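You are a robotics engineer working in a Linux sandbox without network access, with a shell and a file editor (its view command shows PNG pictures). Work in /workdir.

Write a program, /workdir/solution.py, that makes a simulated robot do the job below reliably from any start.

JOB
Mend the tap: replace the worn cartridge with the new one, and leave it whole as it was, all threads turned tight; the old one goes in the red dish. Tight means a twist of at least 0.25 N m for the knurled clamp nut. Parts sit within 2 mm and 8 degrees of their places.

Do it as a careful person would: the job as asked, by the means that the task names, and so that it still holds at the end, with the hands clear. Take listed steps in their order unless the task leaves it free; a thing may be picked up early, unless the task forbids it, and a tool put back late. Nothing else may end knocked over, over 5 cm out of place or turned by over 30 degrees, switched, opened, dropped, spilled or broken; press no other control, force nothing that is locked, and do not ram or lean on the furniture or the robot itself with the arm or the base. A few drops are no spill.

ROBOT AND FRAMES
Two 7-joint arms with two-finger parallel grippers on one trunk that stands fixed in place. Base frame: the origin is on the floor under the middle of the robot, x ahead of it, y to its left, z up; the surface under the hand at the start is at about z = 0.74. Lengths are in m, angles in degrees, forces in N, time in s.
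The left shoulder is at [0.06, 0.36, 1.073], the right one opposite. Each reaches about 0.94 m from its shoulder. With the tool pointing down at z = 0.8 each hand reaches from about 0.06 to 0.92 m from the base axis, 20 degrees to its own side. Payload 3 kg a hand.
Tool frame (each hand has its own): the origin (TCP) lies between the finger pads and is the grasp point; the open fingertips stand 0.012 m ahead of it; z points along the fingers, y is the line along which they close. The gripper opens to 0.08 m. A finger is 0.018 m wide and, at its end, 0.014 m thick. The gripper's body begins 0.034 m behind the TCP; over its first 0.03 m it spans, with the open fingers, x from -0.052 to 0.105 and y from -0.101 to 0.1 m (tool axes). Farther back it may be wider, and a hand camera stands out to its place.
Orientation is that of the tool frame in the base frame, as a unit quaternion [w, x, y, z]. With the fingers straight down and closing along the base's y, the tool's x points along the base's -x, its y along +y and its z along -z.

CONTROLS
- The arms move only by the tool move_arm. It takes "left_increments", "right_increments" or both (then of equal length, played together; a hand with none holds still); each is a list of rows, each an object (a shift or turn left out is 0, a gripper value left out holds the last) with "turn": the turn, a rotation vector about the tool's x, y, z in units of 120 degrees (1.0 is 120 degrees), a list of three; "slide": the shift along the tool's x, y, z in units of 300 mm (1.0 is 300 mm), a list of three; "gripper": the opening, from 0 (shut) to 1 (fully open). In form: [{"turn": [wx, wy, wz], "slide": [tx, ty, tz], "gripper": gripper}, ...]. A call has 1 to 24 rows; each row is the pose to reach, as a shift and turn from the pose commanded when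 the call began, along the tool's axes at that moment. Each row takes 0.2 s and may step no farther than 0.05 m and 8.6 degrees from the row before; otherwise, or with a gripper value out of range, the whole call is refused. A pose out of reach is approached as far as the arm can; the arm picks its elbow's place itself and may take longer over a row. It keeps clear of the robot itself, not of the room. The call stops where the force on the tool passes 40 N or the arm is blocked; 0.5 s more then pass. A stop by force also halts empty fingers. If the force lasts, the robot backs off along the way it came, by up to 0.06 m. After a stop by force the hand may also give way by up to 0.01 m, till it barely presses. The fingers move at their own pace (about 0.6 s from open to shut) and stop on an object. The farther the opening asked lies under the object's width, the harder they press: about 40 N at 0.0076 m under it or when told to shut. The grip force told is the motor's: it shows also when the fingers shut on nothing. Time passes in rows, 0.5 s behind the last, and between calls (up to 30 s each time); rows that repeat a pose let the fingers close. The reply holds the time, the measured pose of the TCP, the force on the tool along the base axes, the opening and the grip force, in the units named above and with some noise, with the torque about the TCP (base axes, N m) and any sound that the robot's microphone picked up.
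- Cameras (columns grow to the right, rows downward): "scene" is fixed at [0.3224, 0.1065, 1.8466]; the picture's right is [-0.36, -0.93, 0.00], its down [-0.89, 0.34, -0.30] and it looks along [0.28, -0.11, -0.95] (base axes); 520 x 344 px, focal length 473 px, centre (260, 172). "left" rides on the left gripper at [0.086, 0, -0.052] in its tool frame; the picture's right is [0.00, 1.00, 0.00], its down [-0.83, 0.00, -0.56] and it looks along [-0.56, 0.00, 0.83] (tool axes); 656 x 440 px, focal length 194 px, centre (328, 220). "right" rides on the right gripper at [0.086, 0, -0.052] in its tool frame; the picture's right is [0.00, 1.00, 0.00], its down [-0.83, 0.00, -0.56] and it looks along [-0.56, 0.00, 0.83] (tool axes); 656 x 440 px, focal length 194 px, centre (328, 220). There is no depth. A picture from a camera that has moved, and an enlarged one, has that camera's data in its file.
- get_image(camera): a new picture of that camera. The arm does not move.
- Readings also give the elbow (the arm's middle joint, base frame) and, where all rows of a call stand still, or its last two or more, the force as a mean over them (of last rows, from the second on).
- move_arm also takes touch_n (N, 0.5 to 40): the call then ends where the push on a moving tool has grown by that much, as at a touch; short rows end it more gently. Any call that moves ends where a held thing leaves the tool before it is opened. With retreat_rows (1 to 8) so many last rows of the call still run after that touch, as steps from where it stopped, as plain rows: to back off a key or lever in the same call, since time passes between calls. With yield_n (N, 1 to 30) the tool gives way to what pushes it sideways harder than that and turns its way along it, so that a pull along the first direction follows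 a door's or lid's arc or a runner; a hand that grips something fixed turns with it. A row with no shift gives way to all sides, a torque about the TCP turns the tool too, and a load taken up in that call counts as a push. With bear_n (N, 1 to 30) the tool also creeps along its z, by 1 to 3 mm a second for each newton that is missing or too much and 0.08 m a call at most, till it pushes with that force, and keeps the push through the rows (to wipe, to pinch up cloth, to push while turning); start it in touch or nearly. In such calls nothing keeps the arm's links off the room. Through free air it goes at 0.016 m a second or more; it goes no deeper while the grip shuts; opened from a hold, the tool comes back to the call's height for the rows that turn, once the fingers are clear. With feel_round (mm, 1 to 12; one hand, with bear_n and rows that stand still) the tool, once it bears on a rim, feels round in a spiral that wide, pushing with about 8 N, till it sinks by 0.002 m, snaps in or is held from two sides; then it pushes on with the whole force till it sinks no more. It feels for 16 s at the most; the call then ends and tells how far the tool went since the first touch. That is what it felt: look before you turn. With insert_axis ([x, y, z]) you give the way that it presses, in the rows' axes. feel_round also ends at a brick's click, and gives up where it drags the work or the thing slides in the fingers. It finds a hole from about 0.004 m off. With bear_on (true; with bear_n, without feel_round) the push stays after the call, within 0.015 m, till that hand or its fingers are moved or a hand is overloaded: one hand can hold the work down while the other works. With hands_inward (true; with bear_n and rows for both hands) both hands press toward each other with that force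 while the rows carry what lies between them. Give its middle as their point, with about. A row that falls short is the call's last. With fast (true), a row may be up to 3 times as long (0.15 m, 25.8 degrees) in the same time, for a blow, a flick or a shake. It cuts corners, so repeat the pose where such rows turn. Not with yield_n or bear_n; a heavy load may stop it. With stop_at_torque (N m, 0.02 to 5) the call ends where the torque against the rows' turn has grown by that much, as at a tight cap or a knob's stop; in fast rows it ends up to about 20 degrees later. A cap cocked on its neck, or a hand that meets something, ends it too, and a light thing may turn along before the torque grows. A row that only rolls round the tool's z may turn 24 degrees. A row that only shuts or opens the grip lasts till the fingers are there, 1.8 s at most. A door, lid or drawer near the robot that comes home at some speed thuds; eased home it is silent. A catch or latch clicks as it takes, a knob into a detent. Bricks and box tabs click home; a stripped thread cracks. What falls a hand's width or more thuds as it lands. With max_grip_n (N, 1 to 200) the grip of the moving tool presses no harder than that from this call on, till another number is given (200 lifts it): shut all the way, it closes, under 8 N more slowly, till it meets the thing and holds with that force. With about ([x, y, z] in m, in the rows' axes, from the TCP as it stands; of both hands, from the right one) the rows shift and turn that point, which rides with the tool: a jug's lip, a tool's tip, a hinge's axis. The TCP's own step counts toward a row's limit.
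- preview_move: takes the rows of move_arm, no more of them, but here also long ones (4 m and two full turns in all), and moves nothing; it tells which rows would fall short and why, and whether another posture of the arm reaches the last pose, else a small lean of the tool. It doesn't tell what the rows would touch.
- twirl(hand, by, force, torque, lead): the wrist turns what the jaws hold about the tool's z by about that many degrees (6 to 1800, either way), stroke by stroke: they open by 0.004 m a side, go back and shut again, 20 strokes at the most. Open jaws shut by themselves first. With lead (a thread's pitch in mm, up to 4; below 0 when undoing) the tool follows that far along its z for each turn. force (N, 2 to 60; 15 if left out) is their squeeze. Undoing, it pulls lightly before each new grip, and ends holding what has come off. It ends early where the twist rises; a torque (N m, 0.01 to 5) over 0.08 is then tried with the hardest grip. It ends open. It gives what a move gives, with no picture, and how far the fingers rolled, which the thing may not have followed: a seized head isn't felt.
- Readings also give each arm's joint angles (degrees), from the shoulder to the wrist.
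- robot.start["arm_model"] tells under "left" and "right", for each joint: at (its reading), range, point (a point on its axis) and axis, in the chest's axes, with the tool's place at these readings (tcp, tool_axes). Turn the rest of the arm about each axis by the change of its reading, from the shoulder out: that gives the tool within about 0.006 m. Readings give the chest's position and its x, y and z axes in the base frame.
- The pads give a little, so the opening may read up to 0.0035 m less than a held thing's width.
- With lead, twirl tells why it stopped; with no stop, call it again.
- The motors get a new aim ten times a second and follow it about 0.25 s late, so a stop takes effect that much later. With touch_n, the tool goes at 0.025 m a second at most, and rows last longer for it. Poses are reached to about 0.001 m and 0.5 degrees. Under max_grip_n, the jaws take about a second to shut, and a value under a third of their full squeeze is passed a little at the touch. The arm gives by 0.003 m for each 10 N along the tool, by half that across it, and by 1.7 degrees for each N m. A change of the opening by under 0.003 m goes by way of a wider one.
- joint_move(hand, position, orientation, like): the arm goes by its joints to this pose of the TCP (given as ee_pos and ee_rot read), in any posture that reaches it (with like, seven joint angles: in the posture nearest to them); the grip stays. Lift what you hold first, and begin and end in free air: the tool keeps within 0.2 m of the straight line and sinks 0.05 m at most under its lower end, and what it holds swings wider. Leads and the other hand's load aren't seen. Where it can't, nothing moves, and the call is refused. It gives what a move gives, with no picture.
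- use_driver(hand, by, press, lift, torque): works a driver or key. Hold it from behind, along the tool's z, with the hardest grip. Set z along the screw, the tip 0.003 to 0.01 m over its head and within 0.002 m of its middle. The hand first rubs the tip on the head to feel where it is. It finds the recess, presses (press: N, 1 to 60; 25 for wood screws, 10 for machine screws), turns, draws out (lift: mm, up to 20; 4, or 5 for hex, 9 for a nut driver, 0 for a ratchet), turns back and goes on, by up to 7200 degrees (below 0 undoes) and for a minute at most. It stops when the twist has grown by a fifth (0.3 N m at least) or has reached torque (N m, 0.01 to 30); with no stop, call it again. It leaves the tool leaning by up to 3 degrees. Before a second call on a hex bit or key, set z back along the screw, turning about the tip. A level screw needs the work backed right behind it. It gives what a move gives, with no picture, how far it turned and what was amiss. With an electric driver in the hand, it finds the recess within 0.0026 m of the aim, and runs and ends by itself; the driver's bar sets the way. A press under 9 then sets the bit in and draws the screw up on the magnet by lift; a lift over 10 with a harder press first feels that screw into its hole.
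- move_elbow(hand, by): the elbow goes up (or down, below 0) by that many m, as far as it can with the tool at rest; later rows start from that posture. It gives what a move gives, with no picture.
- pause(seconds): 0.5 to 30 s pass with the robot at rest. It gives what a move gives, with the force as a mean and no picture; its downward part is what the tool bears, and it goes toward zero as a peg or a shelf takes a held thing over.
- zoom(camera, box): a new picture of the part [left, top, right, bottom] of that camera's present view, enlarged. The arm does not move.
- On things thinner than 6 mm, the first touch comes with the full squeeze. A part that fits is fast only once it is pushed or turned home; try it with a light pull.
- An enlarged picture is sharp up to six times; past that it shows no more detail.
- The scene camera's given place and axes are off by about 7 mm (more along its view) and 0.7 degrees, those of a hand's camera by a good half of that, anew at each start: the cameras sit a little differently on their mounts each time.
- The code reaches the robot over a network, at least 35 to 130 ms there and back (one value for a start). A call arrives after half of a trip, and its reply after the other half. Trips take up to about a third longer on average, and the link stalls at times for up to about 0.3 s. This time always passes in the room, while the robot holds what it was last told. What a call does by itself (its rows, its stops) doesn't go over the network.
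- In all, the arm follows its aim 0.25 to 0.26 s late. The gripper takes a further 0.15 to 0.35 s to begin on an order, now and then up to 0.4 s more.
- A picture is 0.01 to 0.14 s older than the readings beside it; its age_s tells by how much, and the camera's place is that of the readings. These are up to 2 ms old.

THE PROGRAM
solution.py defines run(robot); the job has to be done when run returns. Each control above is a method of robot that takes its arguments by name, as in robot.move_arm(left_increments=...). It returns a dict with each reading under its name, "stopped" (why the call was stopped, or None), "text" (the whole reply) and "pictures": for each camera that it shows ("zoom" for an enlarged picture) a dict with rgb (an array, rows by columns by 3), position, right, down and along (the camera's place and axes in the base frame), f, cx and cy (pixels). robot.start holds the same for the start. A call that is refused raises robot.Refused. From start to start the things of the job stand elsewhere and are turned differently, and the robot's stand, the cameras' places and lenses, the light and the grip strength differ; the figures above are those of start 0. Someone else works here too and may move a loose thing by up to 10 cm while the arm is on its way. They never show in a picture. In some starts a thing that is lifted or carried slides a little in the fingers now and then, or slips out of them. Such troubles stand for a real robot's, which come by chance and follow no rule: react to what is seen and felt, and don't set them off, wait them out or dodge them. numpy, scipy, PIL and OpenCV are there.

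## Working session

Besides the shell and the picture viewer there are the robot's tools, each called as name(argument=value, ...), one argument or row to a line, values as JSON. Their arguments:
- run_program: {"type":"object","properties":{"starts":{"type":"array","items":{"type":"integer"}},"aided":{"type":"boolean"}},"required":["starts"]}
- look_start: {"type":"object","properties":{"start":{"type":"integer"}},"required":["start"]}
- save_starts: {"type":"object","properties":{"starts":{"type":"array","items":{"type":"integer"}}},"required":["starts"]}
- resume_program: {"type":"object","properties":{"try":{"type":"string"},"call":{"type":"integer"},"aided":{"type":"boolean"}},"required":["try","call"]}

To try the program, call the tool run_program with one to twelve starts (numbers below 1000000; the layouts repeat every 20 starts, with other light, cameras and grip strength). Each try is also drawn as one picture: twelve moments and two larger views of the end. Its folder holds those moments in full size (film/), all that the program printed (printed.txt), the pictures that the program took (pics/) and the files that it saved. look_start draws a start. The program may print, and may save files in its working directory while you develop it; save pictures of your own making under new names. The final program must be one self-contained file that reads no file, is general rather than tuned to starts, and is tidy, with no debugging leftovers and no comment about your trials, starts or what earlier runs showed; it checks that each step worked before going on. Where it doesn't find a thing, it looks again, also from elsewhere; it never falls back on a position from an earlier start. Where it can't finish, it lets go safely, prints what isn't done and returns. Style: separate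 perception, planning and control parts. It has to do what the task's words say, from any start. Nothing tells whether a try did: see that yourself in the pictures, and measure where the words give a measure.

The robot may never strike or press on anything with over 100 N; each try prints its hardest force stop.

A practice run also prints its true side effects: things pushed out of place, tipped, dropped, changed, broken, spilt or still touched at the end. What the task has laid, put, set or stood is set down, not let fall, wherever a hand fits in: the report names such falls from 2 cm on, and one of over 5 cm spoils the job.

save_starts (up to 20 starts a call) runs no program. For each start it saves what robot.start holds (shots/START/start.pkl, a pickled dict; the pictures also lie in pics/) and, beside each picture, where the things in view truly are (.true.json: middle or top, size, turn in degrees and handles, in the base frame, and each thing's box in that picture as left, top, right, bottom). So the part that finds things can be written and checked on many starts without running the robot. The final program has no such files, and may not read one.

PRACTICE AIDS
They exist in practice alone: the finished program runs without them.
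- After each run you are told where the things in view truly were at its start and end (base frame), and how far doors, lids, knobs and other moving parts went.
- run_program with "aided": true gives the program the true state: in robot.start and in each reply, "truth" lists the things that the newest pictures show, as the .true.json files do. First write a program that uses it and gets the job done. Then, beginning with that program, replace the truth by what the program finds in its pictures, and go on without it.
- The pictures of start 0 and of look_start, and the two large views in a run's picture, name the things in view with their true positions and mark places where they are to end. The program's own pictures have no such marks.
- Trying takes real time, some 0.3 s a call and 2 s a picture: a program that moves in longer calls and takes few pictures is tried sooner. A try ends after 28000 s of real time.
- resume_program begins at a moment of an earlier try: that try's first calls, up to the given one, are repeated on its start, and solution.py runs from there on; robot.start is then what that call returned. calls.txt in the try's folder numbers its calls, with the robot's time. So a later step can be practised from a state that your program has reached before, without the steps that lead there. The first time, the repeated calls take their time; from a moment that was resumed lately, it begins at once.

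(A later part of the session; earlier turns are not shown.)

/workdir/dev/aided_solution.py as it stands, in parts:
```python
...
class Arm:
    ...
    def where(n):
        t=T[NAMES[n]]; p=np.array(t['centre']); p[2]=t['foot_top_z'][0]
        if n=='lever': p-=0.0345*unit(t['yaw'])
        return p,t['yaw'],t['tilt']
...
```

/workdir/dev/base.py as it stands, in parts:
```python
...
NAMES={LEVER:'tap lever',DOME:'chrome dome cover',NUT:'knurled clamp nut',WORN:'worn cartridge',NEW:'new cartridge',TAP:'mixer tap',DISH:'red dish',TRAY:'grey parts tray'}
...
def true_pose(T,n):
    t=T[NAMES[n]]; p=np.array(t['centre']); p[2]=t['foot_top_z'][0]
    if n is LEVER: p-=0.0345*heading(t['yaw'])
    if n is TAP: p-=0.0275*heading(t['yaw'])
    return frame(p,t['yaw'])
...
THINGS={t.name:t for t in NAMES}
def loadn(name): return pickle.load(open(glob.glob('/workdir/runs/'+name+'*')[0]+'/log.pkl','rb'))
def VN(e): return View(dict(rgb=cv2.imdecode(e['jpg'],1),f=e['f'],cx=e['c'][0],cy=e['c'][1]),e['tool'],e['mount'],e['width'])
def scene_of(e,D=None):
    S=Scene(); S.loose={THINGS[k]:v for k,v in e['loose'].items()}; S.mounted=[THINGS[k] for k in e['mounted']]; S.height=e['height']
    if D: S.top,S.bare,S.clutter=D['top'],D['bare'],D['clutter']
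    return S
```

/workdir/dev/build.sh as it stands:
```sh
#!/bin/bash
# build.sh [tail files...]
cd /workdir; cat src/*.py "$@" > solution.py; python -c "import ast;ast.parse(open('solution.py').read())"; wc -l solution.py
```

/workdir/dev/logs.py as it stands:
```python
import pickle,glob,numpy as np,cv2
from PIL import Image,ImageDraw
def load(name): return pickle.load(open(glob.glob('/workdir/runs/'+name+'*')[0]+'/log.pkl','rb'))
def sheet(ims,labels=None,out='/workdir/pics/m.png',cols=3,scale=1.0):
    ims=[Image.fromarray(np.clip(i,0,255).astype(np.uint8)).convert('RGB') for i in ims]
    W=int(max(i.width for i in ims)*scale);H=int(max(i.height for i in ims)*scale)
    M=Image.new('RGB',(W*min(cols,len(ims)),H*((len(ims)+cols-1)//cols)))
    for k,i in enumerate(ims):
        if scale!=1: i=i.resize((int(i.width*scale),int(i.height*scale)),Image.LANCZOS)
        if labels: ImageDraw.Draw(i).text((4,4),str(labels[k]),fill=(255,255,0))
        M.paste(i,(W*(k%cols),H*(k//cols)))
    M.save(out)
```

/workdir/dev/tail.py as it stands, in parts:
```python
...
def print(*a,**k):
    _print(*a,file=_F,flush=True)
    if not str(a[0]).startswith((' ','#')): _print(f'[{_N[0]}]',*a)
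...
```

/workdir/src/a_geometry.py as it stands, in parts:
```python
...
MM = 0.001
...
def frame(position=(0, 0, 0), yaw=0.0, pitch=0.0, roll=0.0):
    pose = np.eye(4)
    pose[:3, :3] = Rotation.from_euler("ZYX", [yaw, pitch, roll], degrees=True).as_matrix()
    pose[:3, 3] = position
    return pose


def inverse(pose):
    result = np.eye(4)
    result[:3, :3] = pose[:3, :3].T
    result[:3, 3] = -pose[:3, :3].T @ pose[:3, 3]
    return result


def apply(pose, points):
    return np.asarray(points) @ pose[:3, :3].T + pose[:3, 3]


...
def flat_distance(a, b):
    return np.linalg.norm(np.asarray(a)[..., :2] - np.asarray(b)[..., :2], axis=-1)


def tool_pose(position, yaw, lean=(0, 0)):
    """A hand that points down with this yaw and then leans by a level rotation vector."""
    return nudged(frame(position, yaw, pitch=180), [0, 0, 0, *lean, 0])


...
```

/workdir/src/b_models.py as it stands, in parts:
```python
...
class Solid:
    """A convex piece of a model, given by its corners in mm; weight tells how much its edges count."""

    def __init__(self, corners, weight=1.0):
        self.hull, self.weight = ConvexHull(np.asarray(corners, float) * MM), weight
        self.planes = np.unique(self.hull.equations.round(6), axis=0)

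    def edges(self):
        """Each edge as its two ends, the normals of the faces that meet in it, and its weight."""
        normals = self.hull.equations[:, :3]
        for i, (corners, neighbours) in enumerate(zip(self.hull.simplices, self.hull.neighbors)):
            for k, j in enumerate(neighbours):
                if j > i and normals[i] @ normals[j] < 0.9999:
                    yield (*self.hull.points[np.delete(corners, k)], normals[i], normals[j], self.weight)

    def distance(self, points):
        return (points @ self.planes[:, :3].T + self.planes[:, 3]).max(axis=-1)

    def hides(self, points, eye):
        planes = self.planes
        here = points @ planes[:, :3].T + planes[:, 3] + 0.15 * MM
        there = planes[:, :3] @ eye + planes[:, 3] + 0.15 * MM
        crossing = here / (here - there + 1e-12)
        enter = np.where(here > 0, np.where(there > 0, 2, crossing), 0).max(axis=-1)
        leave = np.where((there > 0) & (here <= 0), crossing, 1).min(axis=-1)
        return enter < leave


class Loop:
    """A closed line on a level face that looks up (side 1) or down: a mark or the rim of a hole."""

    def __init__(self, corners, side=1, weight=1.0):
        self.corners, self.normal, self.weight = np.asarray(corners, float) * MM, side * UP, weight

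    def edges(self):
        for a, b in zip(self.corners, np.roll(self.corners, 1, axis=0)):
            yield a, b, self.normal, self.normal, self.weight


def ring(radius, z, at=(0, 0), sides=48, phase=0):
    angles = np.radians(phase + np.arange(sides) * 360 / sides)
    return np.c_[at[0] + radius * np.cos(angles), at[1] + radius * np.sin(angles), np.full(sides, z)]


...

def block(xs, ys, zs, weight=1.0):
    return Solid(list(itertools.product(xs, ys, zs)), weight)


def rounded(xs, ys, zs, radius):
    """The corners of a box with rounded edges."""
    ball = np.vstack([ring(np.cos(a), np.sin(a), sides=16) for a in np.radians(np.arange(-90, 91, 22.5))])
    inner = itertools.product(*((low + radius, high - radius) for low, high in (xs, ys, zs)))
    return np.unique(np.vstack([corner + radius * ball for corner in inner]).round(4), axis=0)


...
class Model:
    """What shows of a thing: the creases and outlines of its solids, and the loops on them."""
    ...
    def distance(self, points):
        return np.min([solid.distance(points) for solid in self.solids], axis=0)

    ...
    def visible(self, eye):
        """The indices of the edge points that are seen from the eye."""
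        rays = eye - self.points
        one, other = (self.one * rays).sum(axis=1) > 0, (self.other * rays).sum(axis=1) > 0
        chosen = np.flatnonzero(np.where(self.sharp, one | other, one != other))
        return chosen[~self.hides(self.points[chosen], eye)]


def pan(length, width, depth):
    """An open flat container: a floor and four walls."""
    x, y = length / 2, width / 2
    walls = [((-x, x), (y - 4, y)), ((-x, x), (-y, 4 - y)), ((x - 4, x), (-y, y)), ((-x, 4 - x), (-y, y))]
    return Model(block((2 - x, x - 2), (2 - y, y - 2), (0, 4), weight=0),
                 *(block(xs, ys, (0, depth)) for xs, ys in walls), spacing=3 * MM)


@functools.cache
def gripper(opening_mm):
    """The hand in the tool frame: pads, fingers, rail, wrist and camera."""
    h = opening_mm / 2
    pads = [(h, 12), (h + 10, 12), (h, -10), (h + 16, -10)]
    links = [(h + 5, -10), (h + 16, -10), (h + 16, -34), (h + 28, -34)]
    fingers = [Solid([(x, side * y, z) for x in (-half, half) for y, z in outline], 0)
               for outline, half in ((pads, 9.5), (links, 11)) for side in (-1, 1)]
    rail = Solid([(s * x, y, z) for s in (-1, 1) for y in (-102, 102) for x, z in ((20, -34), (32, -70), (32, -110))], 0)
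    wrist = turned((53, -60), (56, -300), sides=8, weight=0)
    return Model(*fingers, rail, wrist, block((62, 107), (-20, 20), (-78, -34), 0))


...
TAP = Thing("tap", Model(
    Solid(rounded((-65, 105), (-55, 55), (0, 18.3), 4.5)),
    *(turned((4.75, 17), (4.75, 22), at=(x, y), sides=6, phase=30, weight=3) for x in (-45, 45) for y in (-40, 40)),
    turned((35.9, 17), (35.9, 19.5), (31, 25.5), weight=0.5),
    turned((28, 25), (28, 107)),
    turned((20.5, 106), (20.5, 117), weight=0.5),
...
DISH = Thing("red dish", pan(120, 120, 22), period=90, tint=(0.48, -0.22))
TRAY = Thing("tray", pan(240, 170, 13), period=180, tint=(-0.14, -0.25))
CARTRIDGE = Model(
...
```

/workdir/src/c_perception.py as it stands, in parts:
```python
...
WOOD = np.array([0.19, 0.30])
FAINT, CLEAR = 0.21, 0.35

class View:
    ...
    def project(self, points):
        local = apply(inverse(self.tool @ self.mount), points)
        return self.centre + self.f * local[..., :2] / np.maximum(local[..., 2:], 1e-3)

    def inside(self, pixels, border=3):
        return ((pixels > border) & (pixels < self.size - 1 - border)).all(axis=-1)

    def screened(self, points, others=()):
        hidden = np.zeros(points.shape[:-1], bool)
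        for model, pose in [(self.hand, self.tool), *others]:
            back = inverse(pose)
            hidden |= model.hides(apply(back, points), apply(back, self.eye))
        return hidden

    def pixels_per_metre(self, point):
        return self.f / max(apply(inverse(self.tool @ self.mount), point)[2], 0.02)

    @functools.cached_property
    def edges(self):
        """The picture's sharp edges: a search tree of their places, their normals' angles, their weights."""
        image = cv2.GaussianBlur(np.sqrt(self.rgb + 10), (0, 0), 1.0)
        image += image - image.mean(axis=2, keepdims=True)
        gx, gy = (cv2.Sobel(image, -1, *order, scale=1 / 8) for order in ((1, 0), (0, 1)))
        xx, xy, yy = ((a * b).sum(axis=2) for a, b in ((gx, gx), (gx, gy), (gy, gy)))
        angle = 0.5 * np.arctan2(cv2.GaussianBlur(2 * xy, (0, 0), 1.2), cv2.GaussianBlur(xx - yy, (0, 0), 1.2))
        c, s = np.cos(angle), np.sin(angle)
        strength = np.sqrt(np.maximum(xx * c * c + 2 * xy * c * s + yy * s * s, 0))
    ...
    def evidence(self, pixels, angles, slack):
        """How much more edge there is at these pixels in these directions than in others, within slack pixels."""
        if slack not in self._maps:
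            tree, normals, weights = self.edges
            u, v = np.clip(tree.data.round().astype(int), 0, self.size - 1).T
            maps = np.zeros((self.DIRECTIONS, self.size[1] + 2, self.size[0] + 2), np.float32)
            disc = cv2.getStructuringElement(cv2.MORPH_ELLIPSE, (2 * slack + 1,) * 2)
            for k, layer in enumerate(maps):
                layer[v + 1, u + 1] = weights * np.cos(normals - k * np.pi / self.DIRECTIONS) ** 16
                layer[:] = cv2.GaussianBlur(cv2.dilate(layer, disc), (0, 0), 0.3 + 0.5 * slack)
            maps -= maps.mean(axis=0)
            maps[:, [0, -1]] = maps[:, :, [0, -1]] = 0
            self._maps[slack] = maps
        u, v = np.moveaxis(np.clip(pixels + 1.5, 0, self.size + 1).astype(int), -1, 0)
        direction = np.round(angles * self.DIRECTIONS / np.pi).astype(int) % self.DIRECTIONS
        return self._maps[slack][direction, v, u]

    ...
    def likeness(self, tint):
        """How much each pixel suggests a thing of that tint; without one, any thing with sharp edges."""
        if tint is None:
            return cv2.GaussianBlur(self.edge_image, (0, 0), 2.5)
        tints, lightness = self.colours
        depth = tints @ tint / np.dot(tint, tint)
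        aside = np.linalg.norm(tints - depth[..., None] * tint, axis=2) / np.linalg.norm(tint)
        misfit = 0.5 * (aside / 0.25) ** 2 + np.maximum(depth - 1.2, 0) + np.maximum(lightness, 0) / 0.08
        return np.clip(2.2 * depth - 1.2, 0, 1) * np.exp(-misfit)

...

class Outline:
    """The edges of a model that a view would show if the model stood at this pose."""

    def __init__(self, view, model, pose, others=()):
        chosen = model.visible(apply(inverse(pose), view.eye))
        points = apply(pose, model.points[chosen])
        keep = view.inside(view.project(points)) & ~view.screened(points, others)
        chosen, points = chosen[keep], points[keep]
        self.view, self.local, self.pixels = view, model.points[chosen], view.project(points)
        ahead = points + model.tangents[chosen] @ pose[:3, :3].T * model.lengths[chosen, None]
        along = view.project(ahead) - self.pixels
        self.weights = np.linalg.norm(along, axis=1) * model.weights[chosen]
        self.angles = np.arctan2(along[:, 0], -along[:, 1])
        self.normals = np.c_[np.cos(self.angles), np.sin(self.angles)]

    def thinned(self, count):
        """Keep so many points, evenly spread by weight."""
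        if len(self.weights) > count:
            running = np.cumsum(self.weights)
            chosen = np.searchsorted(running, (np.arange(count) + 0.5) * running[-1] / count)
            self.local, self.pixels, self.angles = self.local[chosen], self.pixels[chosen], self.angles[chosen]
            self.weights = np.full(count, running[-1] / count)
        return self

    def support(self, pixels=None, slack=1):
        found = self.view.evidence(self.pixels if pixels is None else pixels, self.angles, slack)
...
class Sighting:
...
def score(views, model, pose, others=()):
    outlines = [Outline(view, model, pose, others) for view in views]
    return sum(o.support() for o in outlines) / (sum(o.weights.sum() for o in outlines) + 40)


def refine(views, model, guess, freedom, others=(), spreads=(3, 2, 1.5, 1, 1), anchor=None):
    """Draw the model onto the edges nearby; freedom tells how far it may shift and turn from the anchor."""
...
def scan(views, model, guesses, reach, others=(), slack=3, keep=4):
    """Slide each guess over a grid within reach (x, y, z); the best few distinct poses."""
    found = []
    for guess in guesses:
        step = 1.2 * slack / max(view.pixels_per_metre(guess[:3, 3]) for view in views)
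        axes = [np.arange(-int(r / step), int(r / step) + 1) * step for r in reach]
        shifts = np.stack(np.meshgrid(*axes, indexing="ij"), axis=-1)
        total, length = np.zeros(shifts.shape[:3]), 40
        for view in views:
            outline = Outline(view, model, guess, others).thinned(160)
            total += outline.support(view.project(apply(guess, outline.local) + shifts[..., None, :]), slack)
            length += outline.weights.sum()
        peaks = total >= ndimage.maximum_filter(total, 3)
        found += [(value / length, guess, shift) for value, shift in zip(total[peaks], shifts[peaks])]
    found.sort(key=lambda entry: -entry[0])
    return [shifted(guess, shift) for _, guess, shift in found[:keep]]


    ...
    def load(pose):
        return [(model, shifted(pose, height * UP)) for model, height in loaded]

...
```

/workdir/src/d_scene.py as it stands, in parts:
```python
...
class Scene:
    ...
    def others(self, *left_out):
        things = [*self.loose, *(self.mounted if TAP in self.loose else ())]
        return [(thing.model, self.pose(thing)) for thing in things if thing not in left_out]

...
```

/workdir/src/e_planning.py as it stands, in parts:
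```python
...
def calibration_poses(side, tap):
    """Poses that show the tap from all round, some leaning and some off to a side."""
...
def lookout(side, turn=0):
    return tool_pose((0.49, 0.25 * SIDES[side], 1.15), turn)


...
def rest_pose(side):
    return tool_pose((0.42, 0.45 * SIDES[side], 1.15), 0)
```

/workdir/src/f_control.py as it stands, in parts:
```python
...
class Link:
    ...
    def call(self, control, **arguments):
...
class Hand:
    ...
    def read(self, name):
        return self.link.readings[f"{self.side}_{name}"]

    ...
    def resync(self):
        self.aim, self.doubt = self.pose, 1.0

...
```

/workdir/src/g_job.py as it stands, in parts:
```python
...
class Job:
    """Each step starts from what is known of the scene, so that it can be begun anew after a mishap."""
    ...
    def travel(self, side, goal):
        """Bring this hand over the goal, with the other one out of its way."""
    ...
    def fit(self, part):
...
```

View /workdir/runs/029_start9/film.png

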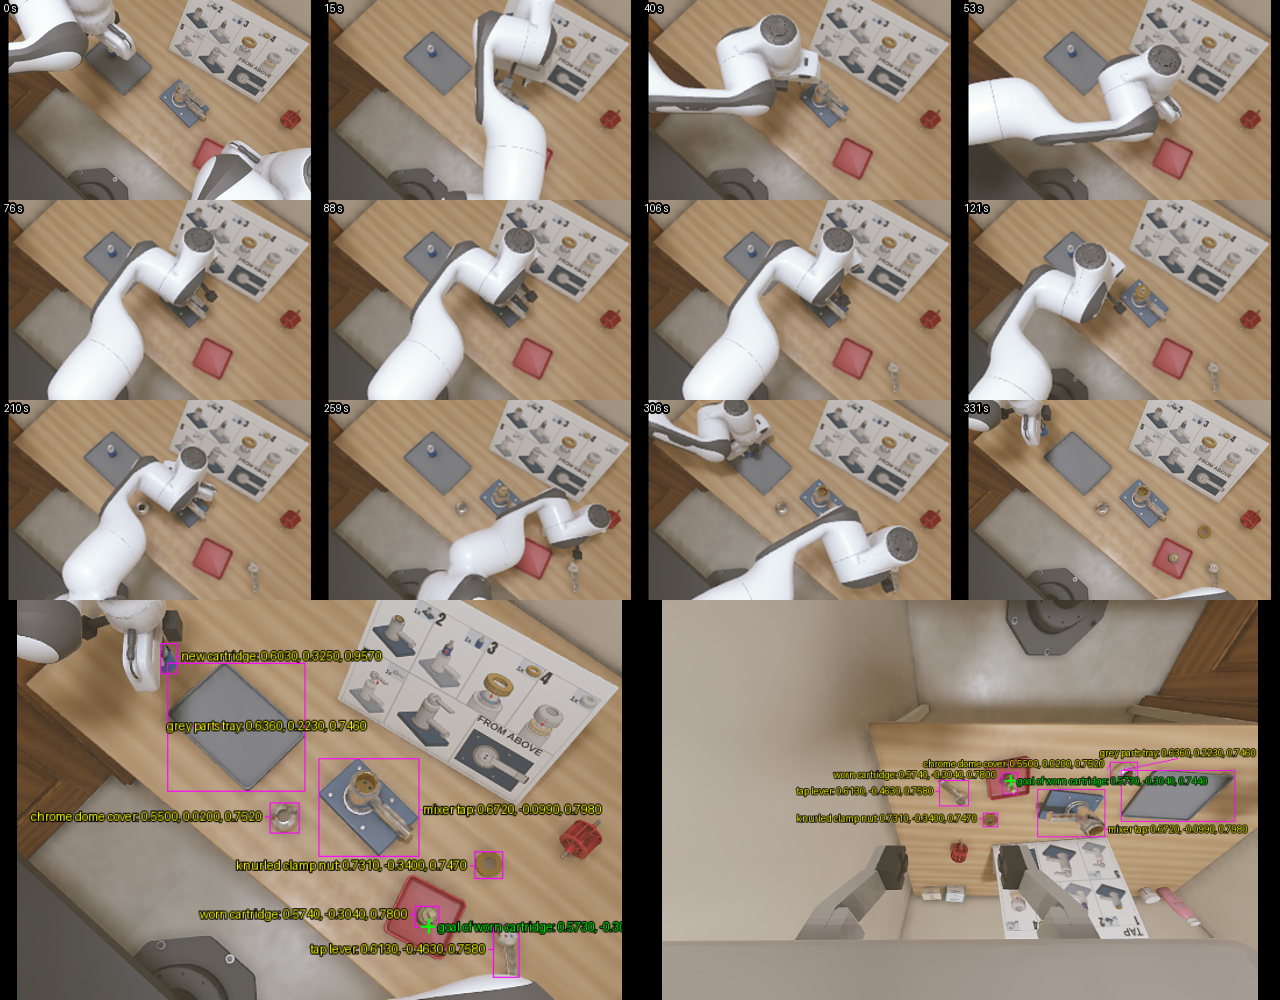

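```bash
cd /workdir && python - <<'E'
import pickle,numpy as np
d=pickle.load(open('shots/0/start.pkl','rb')); m=d['arm_model']
for s in ('left','right'):
    print(s,{k:(v if k!='joints' else None) for k,v in m[s].items()})
    for j in m[s].get('joints',[]): print('  ',j)
E
cat > dev/probe.py <<'E'


def run(robot):
    job=Job(robot); seen=[0]
    def show(tag):
        for p in _PATH[seen[0]:]:
            if p['control'] not in('zoom','get_image'):
                s=job.hand.side
                _print(p['call'],p['control'][:6],s[0],np.round(p[s+'_ee_pos'],2).tolist(),np.round(p[s+'_joint angles']).astype(int).tolist(),np.round(p[s+'_elbow'],2).tolist())
        seen[0]=len(_PATH)
    tap=frame((0.675,-0.072,0.74),-97)
    job.travel('left',lookout('left')); show('')
    for pose in calibration_poses('left',tap): job.travel('left',pose); show('')
    job.travel('left',lookout('left')); show('')
    r=job.link.call('move_elbow',hand='left',by=0.3); show(''); _print(r['t'],r['stopped'],r['text'][-300:]); job.hand.resync()
    job.travel('left',rest_pose('left')); show('')
    r=job.link.call('move_elbow',hand='left',by=0.3); show(''); job.hand.resync()
    job.travel('left',tool_pose((0.65,0.265,1),-70)); show('')
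    r=job.link.call('move_elbow',hand='left',by=0.3); show(''); job.hand.resync()
    job.travel('left',tool_pose((0.45,0.45,1),60)); show('')
    r=job.link.call('move_elbow',hand='left',by=0.3); show(''); job.hand.resync()
    job.travel('left',tool_pose((0.675,-0.07,1),-90)); show('')
    r=job.link.call('move_elbow',hand='left',by=0.3); show(''); job.hand.resync(); _print(r['t'])
E
dev/build.sh dev/tail.py dev/probe.py
```

```text
left {'at': [11.3, 1.37, 4.82, 105.13, -0.12, 73.5, 16.14], 'range': [[-164.0, 164.0], [-99.0, 99.0], [-164.0, 164.0], [6.0, 174.0], [-164.0, 164.0], [-33.0, 179.0], [-209.0, 119.0]], 'point': [[0.06, 0.36, 0.0], [0.06, 0.36, 0.0], [0.0674, 0.3585, 0.3159], [0.1467, 0.3356, 0.3139], [0.5229, 0.2268, 0.284], [0.5229, 0.2268, 0.284], [0.6074, 0.2023, 0.177]], 'axis': [[0.0, 0.0, -1.0], [0.196, 0.9806, 0.0], [-0.0235, 0.0047, -0.9997], [0.2777, 0.9607, -0.002], [-0.921, 0.2668, 0.284], [0.2783, 0.9605, 0.0], [-0.0001, 0.0, 1.0]], 'slides': [False, False, False, False, False, False, False], 'tcp': [0.6074, 0.2023, 0.077], 'tool_axes': [[-1.0, 0.0002, -0.0001], [0.0002, 1.0, 0.0], [0.0001, 0.0, -1.0]]}
right {'at': [7.83, 3.43, 5.09, 104.12, -0.32, 72.47, 13.01], 'range': [[-164.0, 164.0], [-99.0, 99.0], [-164.0, 164.0], [6.0, 174.0], [-164.0, 164.0], [-33.0, 179.0], [-209.0, 119.0]], 'point': [[0.06, -0.36, 0.0], [0.06, -0.36, 0.0], [0.0787, -0.3574, 0.3154], [0.159, -0.339, 0.3105], [0.5401, -0.2515, 0.2734], [0.5401, -0.2515, 0.2734], [0.6258, -0.2317, 0.1664]], 'axis': [[0.0, 0.0, 1.0], [-0.1362, 0.9907, 0.0], [0.0593, 0.0082, 0.9982], [-0.2233, 0.9747, 0.0053], [0.9291, 0.2145, -0.3014], [-0.2249, 0.9744, 0.0], [-0.0001, -0.0001, -1.0]], 'slides': [False, False, False, False, False, False, False], 'tcp': [0.6258, -0.2317, 0.0664], 'tool_axes':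 [[-1.0, 0.0002, 0.0001], [0.0002, 1.0, -0.0001], [-0.0001, -0.0001, -1.0]]}
1412 solution.py
```

run_program(
  starts=[9],
  aided=true,
)

```text
start 9: the program ran to its end; ended at 49 s after 18 calls; force stops 0; side effects: none; picture: runs/031_start9/film.png
truly, at the start (base frame, m): mixer tap middle [0.672, -0.099, 0.798], turned -97.0 degrees; new cartridge middle [0.651, 0.265, 0.78], turned -104.0 degrees; chrome dome cover middle [0.675, -0.071, 0.859], turned -97.0 degrees; tap lever middle [0.671, -0.105, 0.892], turned -97.0 degrees; mixer scrap top [0.573, -0.304, 0.744], turned -78.0 degrees; red dish middle [0.573, -0.304, 0.751], turned -78.0 degrees; grey parts tray middle [0.636, 0.223, 0.746], turned -94.0 degrees
truly, at the end (base frame, m): mixer tap middle [0.672, -0.099, 0.798], turned -97.0 degrees; new cartridge middle [0.651, 0.265, 0.78], turned -104.0 degrees; chrome dome cover middle [0.675, -0.071, 0.859], turned -97.0 degrees; tap lever middle [0.671, -0.105, 0.892], turned -97.0 degrees; mixer scrap top [0.573, -0.304, 0.744], turned -78.0 degrees; tap leaflet middle [0.933, -0.097, 0.873], turned -84.0 degrees; red dish middle [0.573, -0.304, 0.751], turned -78.0 degrees; grey parts tray middle [0.636, 0.223, 0.746], turned -94.0 degrees
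1 move_a l [0.49, 0.25, 1.15] [14, -21, 0, 129, 0, 72, 14] [0.03, 0.37, 1.4]
2 move_a l [0.49, 0.25, 1.15] [14, -21, 0, 129, 0, 72, 14] [0.02, 0.37, 1.39]
3 move_a l [0.59, -0.03, 1.04] [27, 22, 11, 94, -4, 64, -108] [0.22, 0.26, 1.34]
4 move_a l [0.63, -0.11, 1.01] [28, 40, 18, 71, -12, 70, -145] [0.28, 0.21, 1.26]
5 move_a l [0.66, -0.09, 1.01] [44, 42, -3, 68, -23, 73, -81] [0.26, 0.17, 1.25]
6 move_a l [0.65, -0.02, 1.0] [29, 22, 2, 103, 16, 39, -45] [0.23, 0.26, 1.33]
7 move_a l [0.63, -0.11, 1.0] [46, 39, -9, 72, 6, 70, 27] [0.25, 0.18, 1.26]
8 move_a l [0.65, -0.05, 1.0] [38, 40, -12, 71, 29, 79, 65] [0.28, 0.21, 1.26]
9 move_a l [0.49, 0.25, 1.15] [37, -22, -20, 129, -7, 73, 21] [0.04, 0.41, 1.4]
10 move_e l [0.49, 0.25, 1.15] [37, -22, -20, 129, -7, 73, 21] [0.04, 0.41, 1.4]
28.5 None .2]
right_ft_torque: [0.01, -0.01, 0.04]
right_gripper_width: 0.0801
right_grasp_force: 0.1
right_joint angles: [-4.8, -34.4, -7.6, 139.6, -4.4, 74.6, -9.9]
right_elbow: [-0.0537, -0.3622, 1.38]
chest position: [-0.0001, 0.0001, 1.0729]
chest axes: [[1.0, 0.0, 0.0], [0.0, 1.0, 0.0], [0.0, 0.0, 1.0]]
11 move_a l [0.42, 0.45, 1.15] [24, -41, -30, 139, -20, 78, 4] [-0.06, 0.46, 1.36]
12 move_e l [0.42, 0.45, 1.15] [9, -36, -19, 140, -11, 75, -4] [-0.06, 0.4, 1.37]
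13 move_a l [0.65, 0.27, 1.0] [26, 14, -17, 112, 5, 55, -64] [0.21, 0.31, 1.36]
14 move_e l [0.65, 0.27, 1.0] [26, 14, -17, 112, 5, 55, -64] [0.21, 0.32, 1.36]
15 move_a l [0.45, 0.45, 1.0] [9, -22, -22, 151, -10, 49, 55] [0.02, 0.4, 1.39]
16 move_e l [0.45, 0.45, 1.0] [9, -22, -22, 151, -10, 49, 55] [0.02, 0.4, 1.39]
17 move_a l [0.67, -0.07, 1.0] [34, 42, 1, 67, -1, 71, -55] [0.28, 0.21, 1.26]
18 move_e l [0.67, -0.07, 1.0] [34, 42, 1, 67, -1, 71, -55] [0.28, 0.21, 1.26]
48.8
```

```bash
cd /workdir && python - <<'E'
p='src/c_perception.py'; s=open(p).read()
old=s[s.index('class Outline:'):s.index('    def thinned')]
new='''class Outline:
    """The edges of a model that a view would show if the model stood at this pose.

    Its length counts a little of what is hidden too, so that a sliver of a thing never makes a good fit."""

    def __init__(self, view, model, pose, others=()):
        chosen = model.visible(apply(inverse(pose), view.eye))
        points = apply(pose, model.points[chosen])
        pixels = view.project(points)
        along = view.project(points + model.tangents[chosen] @ pose[:3, :3].T * model.lengths[chosen, None]) - pixels
        weights = np.linalg.norm(along, axis=1) * model.weights[chosen]
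        shown = view.inside(pixels) & ~view.screened(points, others)
        self.view, self.local, self.pixels = view, model.points[chosen[shown]], pixels[shown]
        self.weights, self.length = weights[shown], weights @ np.where(shown, 1, HIDDEN) + 40
        self.angles = np.arctan2(along[shown, 0], -along[shown, 1])
        self.normals = np.c_[np.cos(self.angles), np.sin(self.angles)]

'''
s=s.replace(old,new)
s=s.replace("FAINT, CLEAR = 0.21, 0.35","HIDDEN = 0.2\nFAINT, CLEAR = 0.21, 0.35")
s=s.replace("/ (sum(o.weights.sum() for o in outlines) + 40)","/ sum(o.length for o in outlines)")
s=s.replace("np.zeros(shifts.shape[:3]), 40","np.zeros(shifts.shape[:3]), 0").replace("length += outline.weights.sum()","length += outline.length")
open(p,'w').write(s)

p='src/b_models.py'; s=open(p).read()
s=s.replace('''    """A convex piece of a model, given by its corners in mm; weight tells how much its edges count."""

    def __init__(self, corners, weight=1.0):
        self.hull, self.weight = ConvexHull(np.asarray(corners, float) * MM), weight
''','''    """A convex piece of a model, given by its corners in mm.

    weight tells how much its edges count, and flat that it is a plain surface on which things may lie."""

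    def __init__(self, corners, weight=1.0, flat=False):
        self.hull, self.weight, self.flat = ConvexHull(np.asarray(corners, float) * MM), weight, flat
''')
s=s.replace('''class Loop:''','''class Shell:
    """The outer form of a hollow piece: it shows the edges of a solid, but hides and blocks nothing."""

    def __init__(self, corners, weight=1.0):
        self.edges, self.weight = Solid(corners, weight).edges, weight


class Loop:''')
open(p,'w').write(s)
E
cd dev; cat > t18.py <<'E'
from base import *
def oblong(x,y,r,z):
    a=np.radians(np.arange(0,91,15)); q=np.c_[x-r+r*np.cos(a),y-r+r*np.sin(a)]
    q=np.vstack([q,(q*[-1,1])[::-1],-q,(q*[1,-1])[::-1]]); return np.c_[q,np.full(len(q),z)]
def mk(x,y,h,r,taper,wall,wi,bev,z0):
    walls=[((r-x,x-r),(y-4,y-1)),((r-x,x-r),(1-y,4-y)),((x-4,x-1),(r-y,y-r)),((1-x,4-x),(r-y,y-r))]
    return Model(Shell(np.vstack([oblong(x-taper,y-taper,r,z0),oblong(x,y,r,h-bev),oblong(x-bev*.3,y-bev*.3,r,h-bev*.3),oblong(x-bev,y-bev,r-bev,h)])),Loop(oblong(x-wall,y-wall,max(r-wall,1),h),weight=wi),block((4-x,x-4),(4-y,y-4),(0,4),0),spacing=3*MM)
for th,p in ((DISH,[60,60,22,8,0,4,.5,1.5,0]),(TRAY,[120,85,13,8,0,4,.5,1.5,0])):
    data=[]
    for s in range(1,13):
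        D=pickle.load(open(f'/workdir/runs/029_start{s}/log.pkl','rb'))
        es=[e for e in D['log'] if e.get('thing')==th.name and NAMES[th] in e['truth'] and flat_distance(e['pose'][:3,3],e['truth'][NAMES[th]]['centre'])<.005]
        for e in es[:1]+[e for e in es if e['kind']=='fit_again'][:2]:
            S=scene_of(e); v=VN(e); v.evidence(np.zeros((1,2)),np.zeros(1),1); v.rgb=None
            data.append((v,true_pose(e['truth'],th),S.others(th)+([(THINGS[e['held'][0]].model,e['tool']@e['held'][1])] if e['held'] else [])))
    def ev(m,ref=False):
        global data
        out=[]
        for i,(v,P,o) in enumerate(data):
            if ref: P=refine([v],m,P,(.002,.002,0,0,0,1),o,spreads=(2,1)).pose; data[i]=(v,P,o)
            out.append(score([v],m,P,o))
        return np.array(out)
    print(th.name,len(data),'old',np.percentile(ev(th.model,True),[0,10,50,90]))
    for it in range(2):
        best=ev(mk(*p),True).mean()
        for k,st in (((0,1),.5),((2,),1),((3,),2),((4,),1),((5,),.7),((7,),.7),((8,),1.5)):
            for sg in (1,-1):
                while True:
                    q=list(p)
                    for j in k: q[j]+=sg*st
                    if min(q[4:])<0 or q[7]<.1: break
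                    v=ev(mk(*q)).mean()
                    if v>best+.001: best,p=v,q
                    else: break
        print(np.round(p,1),np.percentile(ev(mk(*p),True),[0,10,50,90]))
    for wi in (0,.25,1): q=list(p); q[6]=wi; print(wi,np.percentile(ev(mk(*q)),[0,10,50,90]))
E
time python t18.py
```

```text
red dish 34 old [0.162 0.181 0.309 0.385]
[60.  60.  22.  12.   1.   4.   0.5  0.8  0. ] [0.296 0.355 0.486 0.558]
[60.  60.  22.  12.   1.   4.   0.5  0.8  0. ] [0.3   0.358 0.49  0.558]
0 [0.299 0.372 0.54  0.592]
0.25 [0.3   0.365 0.51  0.569]
1 [0.301 0.347 0.453 0.548]
tray 12 old [0.387 0.399 0.451 0.475]
[120.   85.   12.   12.    1.    3.3   0.5   1.5   0. ] [0.505 0.518 0.564 0.612]
[120.   85.   12.   12.    1.    3.3   0.5   1.5   0. ] [0.504 0.519 0.565 0.611]
0 [0.494 0.512 0.562 0.597]
0.25 [0.5   0.516 0.564 0.605]
1 [0.511 0.515 0.565 0.616]
real	0m20.656s
user	0m19.691s
sys	0m0.870s
```

```bash
cd /workdir && python - <<'E'
p='src/b_models.py'; s=open(p).read()
old=s[s.index('def pan('):s.index('@functools.cache\ndef gripper')]
new='''def pan(length, width, depth):
    """An open flat container with round corners: its outer form, a floor and four walls."""
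    x, y = length / 2, width / 2
    form = [ring(radius, z, at=(sx * (x - 12), sy * (y - 12)), sides=24)
            for radius, z in ((11, 0), (12, depth - 1), (11.2, depth)) for sx in (-1, 1) for sy in (-1, 1)]
    walls = [((8 - x, x - 8), (s * (y - 4), s * (y - 1.5))) for s in (-1, 1)]
    walls += [((s * (x - 4), s * (x - 1.5)), (8 - y, y - 8)) for s in (-1, 1)]
    return Model(Shell(np.vstack(form)), block((5 - x, x - 5), (5 - y, y - 5), (0, 4), weight=0, flat=True),
                 *(block(xs, ys, (0, depth - 0.5), weight=0) for xs, ys in walls), spacing=3 * MM)


'''
s=s.replace(old,new)
s=s.replace('''def block(xs, ys, zs, weight=1.0):
    return Solid(list(itertools.product(xs, ys, zs)), weight)''','''def block(xs, ys, zs, **kind):
    return Solid(list(itertools.product(xs, ys, zs)), **kind)''')
s=s.replace("block((62, 107), (-20, 20), (-78, -34), 0)","block((62, 107), (-20, 20), (-78, -34), weight=0)")
s=s.replace("Solid(rounded((-65, 105), (-55, 55), (0, 18.3), 4.5)),","Solid(rounded((-65, 105), (-55, 55), (0, 18.3), 4.5), flat=True),")
s=s.replace("pan(240, 170, 13)","pan(240, 170, 12)")
open(p,'w').write(s)

p='src/c_perception.py'; s=open(p).read()
old=s[s.index('    @functools.cached_property\n    def edge_image'):s.index('        tints, lightness = self.colours\n        depth = tints @ tint')]
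new='''    def apart_from(self, others):
        """The same view without the edges that the hand and these things account for."""
        covered = np.zeros(self.rgb.shape[:2], np.uint8)
        for model, pose in [(self.hand, self.tool), *others]:
            margin = round(1.5 + 2 * MM * self.pixels_per_metre(pose[:3, 3]))
            eye, mask = apply(inverse(pose), self.eye), np.zeros_like(covered)
            for solid in model.solids:
                pixels = self.project(apply(pose, solid.hull.points))
                if not solid.flat and solid.distance(eye) > 0:
                    cv2.fillConvexPoly(mask, cv2.convexHull(pixels.clip(-2e4, 2e4).round().astype(np.int32)), 1)
            for pixel in Outline(self, model, pose).pixels.round().astype(int):
                cv2.circle(mask, tuple(map(int, pixel)), 1, 1, cv2.FILLED)
            covered |= cv2.dilate(mask, cv2.getStructuringElement(cv2.MORPH_ELLIPSE, (2 * margin + 1,) * 2))
        tree, angles, weights = self.edges
        rest = copy.copy(self)
        rest.edges, rest._maps = (tree, angles, weights * (1 - covered[self.edge_pixels])), {}
        return rest

    @property
    def edge_pixels(self):
        return tuple(np.clip(self.edges[0].data.round().astype(int), 0, self.size - 1).T[::-1])

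    def likeness(self, tint):
        """How much each pixel suggests a thing of that tint; without one, any thing with sharp edges."""
        if tint is None:
            image = np.zeros(self.rgb.shape[:2], np.float32)
            image[self.edge_pixels] = self.edges[2] ** 2
            return cv2.GaussianBlur(image, (0, 0), 2)
'''
s=s.replace(old,new)
s=s.replace('''            tree, normals, weights = self.edges
            u, v = np.clip(tree.data.round().astype(int), 0, self.size - 1).T
''','''            (_, normals, weights), (v, u) = self.edges, self.edge_pixels
''')
open(p,'w').write(s)
E
cd dev; cat > t19.py <<'E'
from base import *
# rescoring of logged fits: true vs false
R={}
for s in range(1,13):
    D=pickle.load(open(f'/workdir/runs/029_start{s}/log.pkl','rb'))
    for e in D['log']:
        if 'kind' not in e or e['score']<.13 and e['kind']=='fit_around': continue
        th=THINGS[e['thing']]; t=e['truth'].get(NAMES[th])
        if t is None: continue
        err=np.linalg.norm(apply(e['pose'],th.model.middle)-t['centre']); ok=err<(.003 if th is not TAP else .004)
        if th is TAP: err=flat_distance(e['pose'][:3,3],true_pose(e['truth'],TAP)[:3,3]); ok=err<.004
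        if not ok and err<.012: continue
        v=VN(e); S=scene_of(e); o=S.others(th)
        if e['kind']=='fit_held': o=[]
        elif e['held']: o=o+[(THINGS[e['held'][0]].model,e['tool']@e['held'][1])]
        if e['kind']=='fit_around': v=v.apart_from(o)
        R.setdefault((e['kind'],th.name,ok),[]).append((score([v],th.model,e['pose'],o),e['score'],s,e['call']))
for k in sorted(R):
    a=sorted(R[k]); x=np.array([r[0] for r in a])
    print(k,len(a),np.percentile(x,[0,10,50,100]).round(2),[(round(r[0],2),r[2],r[3]) for r in (a[:3] if k[2] else a[-3:])])
E
time python t19.py | sed 's/np.float64//g; s/np.True_/TRUE/; s/np.False_/false/'
```

```text
('fit_again', 'clamp nut', false) 1 [0.02 0.02 0.02 0.02] [((0.02), 12, 185)]
('fit_again', 'clamp nut', TRUE) 42 [0.34 0.41 0.46 0.51] [((0.34), 12, 125), ((0.36), 5, 97), ((0.39), 4, 85)]
('fit_again', 'dome cover', false) 1 [0.04 0.04 0.04 0.04] [((0.04), 5, 178)]
('fit_again', 'dome cover', TRUE) 42 [0.22 0.26 0.4  0.56] [((0.22), 5, 188), ((0.23), 12, 104), ((0.24), 10, 161)]
('fit_again', 'lever', false) 4 [0.02 0.03 0.19 0.43] [((0.04), 1, 276), ((0.34), 1, 286), ((0.43), 2, 84)]
('fit_again', 'lever', TRUE) 45 [0.34 0.36 0.43 0.49] [((0.34), 11, 59), ((0.34), 7, 61), ((0.34), 12, 86)]
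('fit_again', 'new cartridge', false) 7 [0.06 0.07 0.09 0.44] [((0.1), 7, 130), ((0.36), 7, 217), ((0.44), 7, 213)]
('fit_again', 'new cartridge', TRUE) 18 [0.35 0.37 0.39 0.43] [((0.35), 3, 170), ((0.36), 12, 163), ((0.38), 12, 167)]
('fit_again', 'red dish', TRUE) 48 [0.16 0.24 0.37 0.45] [((0.16), 2, 333), ((0.2), 2, 131), ((0.22), 6, 116)]
('fit_again', 'tap', false) 9 [0.  0.  0.  0.2] [((0.0), 3, 342), ((0.05), 5, 213), ((0.2), 1, 329)]
('fit_again', 'tap', TRUE) 83 [0.23 0.43 0.47 0.51] [((0.23), 6, 192), ((0.24), 5, 223), ((0.29), 1, 353)]
('fit_again', 'worn cartridge', false) 3 [0.01 0.02 0.04 0.05] [((0.01), 7, 289), ((0.04), 7, 326), ((0.05), 7, 298)]
('fit_again', 'worn cartridge', TRUE) 31 [0.33 0.38 0.42 0.46] [((0.33), 12, 159), ((0.36), 2, 410), ((0.38), 12, 145)]
('fit_around', 'clamp nut', TRUE) 1 [0.37 0.37 0.37 0.37] [((0.37), 12, 189)]
('fit_around', 'dome cover', false) 7 [-0.  -0.  -0.   0.2] [((0.01), 8, 92), ((0.11), 10, 182), ((0.2), 10, 178)]
('fit_around', 'dome cover', TRUE) 1 [0.54 0.54 0.54 0.54] [((0.54), 5, 183)]
('fit_around', 'lever', false) 3 [-0.    0.    0.01  0.05] [((-0.0), 4, 196), ((0.01), 4, 194), ((0.05), 4, 195)]
('fit_around', 'lever', TRUE) 2 [0.37 0.38 0.4  0.43] [((0.37), 1, 281), ((0.43), 4, 197)]
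('fit_around', 'new cartridge', false) 47 [-0.   -0.    0.    0.08] [((0.03), 7, 202), ((0.04), 7, 150), ((0.08), 7, 149)]
('fit_around', 'new cartridge', TRUE) 11 [0.25 0.26 0.36 0.39] [((0.25), 2, 65), ((0.26), 12, 80), ((0.27), 10, 41)]
('fit_around', 'red dish', false) 58 [0.08 0.13 0.19 0.27] [((0.26), 2, 372), ((0.27), 2, 347), ((0.27), 2, 47)]
('fit_around', 'red dish', TRUE) 123 [0.2  0.24 0.31 0.56] [((0.2), 3, 41), ((0.21), 12, 68), ((0.21), 2, 305)]
('fit_around', 'tap', false) 8 [0.   0.03 0.13 0.15] [((0.14), 1, 6), ((0.14), 3, 8), ((0.15), 7, 10)]
('fit_around', 'tap', TRUE) 17 [0.2  0.22 0.35 0.38] [((0.2), 7, 7), ((0.2), 8, 6), ((0.22), 7, 8)]
('fit_around', 'tray', false) 7 [0.17 0.18 0.22 0.33] [((0.24), 2, 63), ((0.25), 2, 61), ((0.33), 6, 41)]
('fit_around', 'tray', TRUE) 8 [0.35 0.36 0.44 0.54] [((0.35), 8, 58), ((0.37), 5, 43), ((0.4), 6, 43)]
('fit_around', 'worn cartridge', false) 9 [-0.   -0.    0.01  0.14] [((0.03), 7, 314), ((0.04), 7, 319), ((0.14), 7, 306)]
('fit_held', 'clamp nut', TRUE) 24 [0.44 0.44 0.47 0.51] [((0.44), 12, 203), ((0.44), 1, 245), ((0.44), 12, 201)]
('fit_held', 'dome cover', TRUE) 23 [0.24 0.29 0.35 0.41] [((0.24), 12, 115), ((0.27), 12, 224), ((0.29), 1, 266)]
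('fit_held', 'lever', false) 3 [0.07 0.09 0.15 0.15] [((0.07), 1, 304), ((0.15), 1, 296), ((0.15), 1, 300)]
('fit_held', 'lever', TRUE) 26 [0.31 0.34 0.37 0.4 ] [((0.31), 12, 242), ((0.33), 11, 201), ((0.34), 7, 282)]
('fit_held', 'new cartridge', false) 2 [0.36 0.36 0.36 0.36] [((0.36), 7, 226), ((0.36), 7, 224)]
('fit_held', 'new cartridge', TRUE) 9 [0.36 0.37 0.39 0.43] [((0.36), 5, 147), ((0.37), 1, 200), ((0.38), 3, 181)]
('fit_held', 'worn cartridge', TRUE) 20 [0.37 0.37 0.39 0.42] [((0.37), 1, 178), ((0.37), 1, 149), ((0.37), 6, 115)]
('fit_on_tap', 'clamp nut', TRUE) 10 [0.43 0.44 0.46 0.49] [((0.43), 12, 210), ((0.44), 11, 170), ((0.44), 7, 250)]
('fit_on_tap', 'dome cover', TRUE) 9 [0.13 0.23 0.33 0.34] [((0.13), 10, 174), ((0.25), 12, 227), ((0.3), 1, 269)]
('fit_on_tap', 'lever', TRUE) 6 [0.33 0.33 0.35 0.4 ] [((0.33), 11, 205), ((0.34), 12, 245), ((0.34), 5, 228)]
('fit_on_tap', 'new cartridge', false) 1 [0.39 0.39 0.39 0.39] [((0.39), 7, 229)]
('fit_on_tap', 'new cartridge', TRUE) 8 [0.38 0.38 0.4  0.42] [((0.38), 4, 146), ((0.39), 11, 149), ((0.39), 10, 134)]
real	0m57.795s
user	0m58.942s
sys	0m0.863s
```

```bash
cd /workdir && dev/build.sh dev/tail.py; cat > dev/path.py <<'E'
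from base import *
D=loadn(sys.argv[1]); a,b=(int(x) for x in sys.argv[2:4]); last={}
for p in D['path']:
    for s in ('left','right'):
        if s+'_elbow' not in p: continue
        q=np.array(p[s+'_joint angles'])
        if a<=p['call']<=b and (s not in last or abs(q-last[s])[:3].max()>float(sys.argv[4])):
            print(p['call'],p['control'][:6],s[0],np.round(p[s+'_ee_pos'],2).tolist(),np.round(q).astype(int).tolist(),np.round(p[s+'_elbow'],2).tolist()); last[s]=q
E
```

```text
1420 solution.py
```

run_program(
  starts=[9,1],
  aided=true,
)

```text
start 9: the program ran to its end; ended at 549 s after 197 calls; force stops 0; side effects: none; picture: runs/032_start9/film.png
truly, at the start (base frame, m): mixer tap middle [0.672, -0.099, 0.798], turned -97.0 degrees; new cartridge middle [0.651, 0.265, 0.78], turned -104.0 degrees; chrome dome cover middle [0.675, -0.071, 0.859], turned -97.0 degrees; tap lever middle [0.671, -0.105, 0.892], turned -97.0 degrees; mixer scrap top [0.573, -0.304, 0.744], turned -78.0 degrees; red dish middle [0.573, -0.304, 0.751], turned -78.0 degrees; grey parts tray middle [0.636, 0.223, 0.746], turned -94.0 degrees
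truly, at the end (base frame, m): mixer tap middle [0.672, -0.099, 0.798], turned -97.0 degrees; new cartridge middle [0.675, -0.071, 0.856], turned -97.0 degrees; chrome dome cover middle [0.675, -0.071, 0.859], turned -83.0 degrees; tap lever middle [0.671, -0.105, 0.892], turned -97.0 degrees; worn cartridge middle [0.572, -0.305, 0.78], turned -120.0 degrees; mixer scrap top [0.573, -0.304, 0.744], turned -78.0 degrees
[197] The tap is mended.

start 1: the program ran to its end; ended at 594 s after 210 calls; force stops 0; side effects: none; picture: runs/032_start1/film.png
truly, at the start (base frame, m): mixer tap middle [0.534, -0.141, 0.798], turned -49.0 degrees; new cartridge middle [0.532, 0.33, 0.777], turned -6.0 degrees; chrome dome cover middle [0.516, -0.121, 0.859], turned -49.0 degrees; tap lever middle [0.538, -0.146, 0.892], turned -49.0 degrees; mixer scrap top [0.5, -0.39, 0.744], turned -62.0 degrees; red dish middle [0.5, -0.39, 0.751], turned -62.0 degrees; tap leaflet middle [0.799, -0.163, 0.873], turned -77.0 degrees; grey parts tray middle [0.454, 0.117, 0.746], turned -78.0 degrees
truly, at the end (base frame, m): mixer tap middle [0.533, -0.141, 0.798], turned -49.0 degrees; new cartridge middle [0.515, -0.12, 0.856], turned 131.0 degrees; chrome dome cover middle [0.515, -0.121, 0.859], turned -51.0 degrees; tap lever middle [0.538, -0.146, 0.892], turned -49.0 degrees; worn cartridge middle [0.499, -0.391, 0.78], turned -140.0 degrees; mixer scrap top [0.5, -0.39, 0.744], turned -62.0 degrees; red dish middle [0.5, -0.39, 0.751], turned -62.0 degrees
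[47] Trying to take the lever off: the left arm did not get to its goal.
[110] Trying to put the worn cartridge in the red dish: the right arm did not get to its goal.
[114] Trying to put the worn cartridge in the red dish: the right arm did not get to its goal.
[210] The tap is mended.
```

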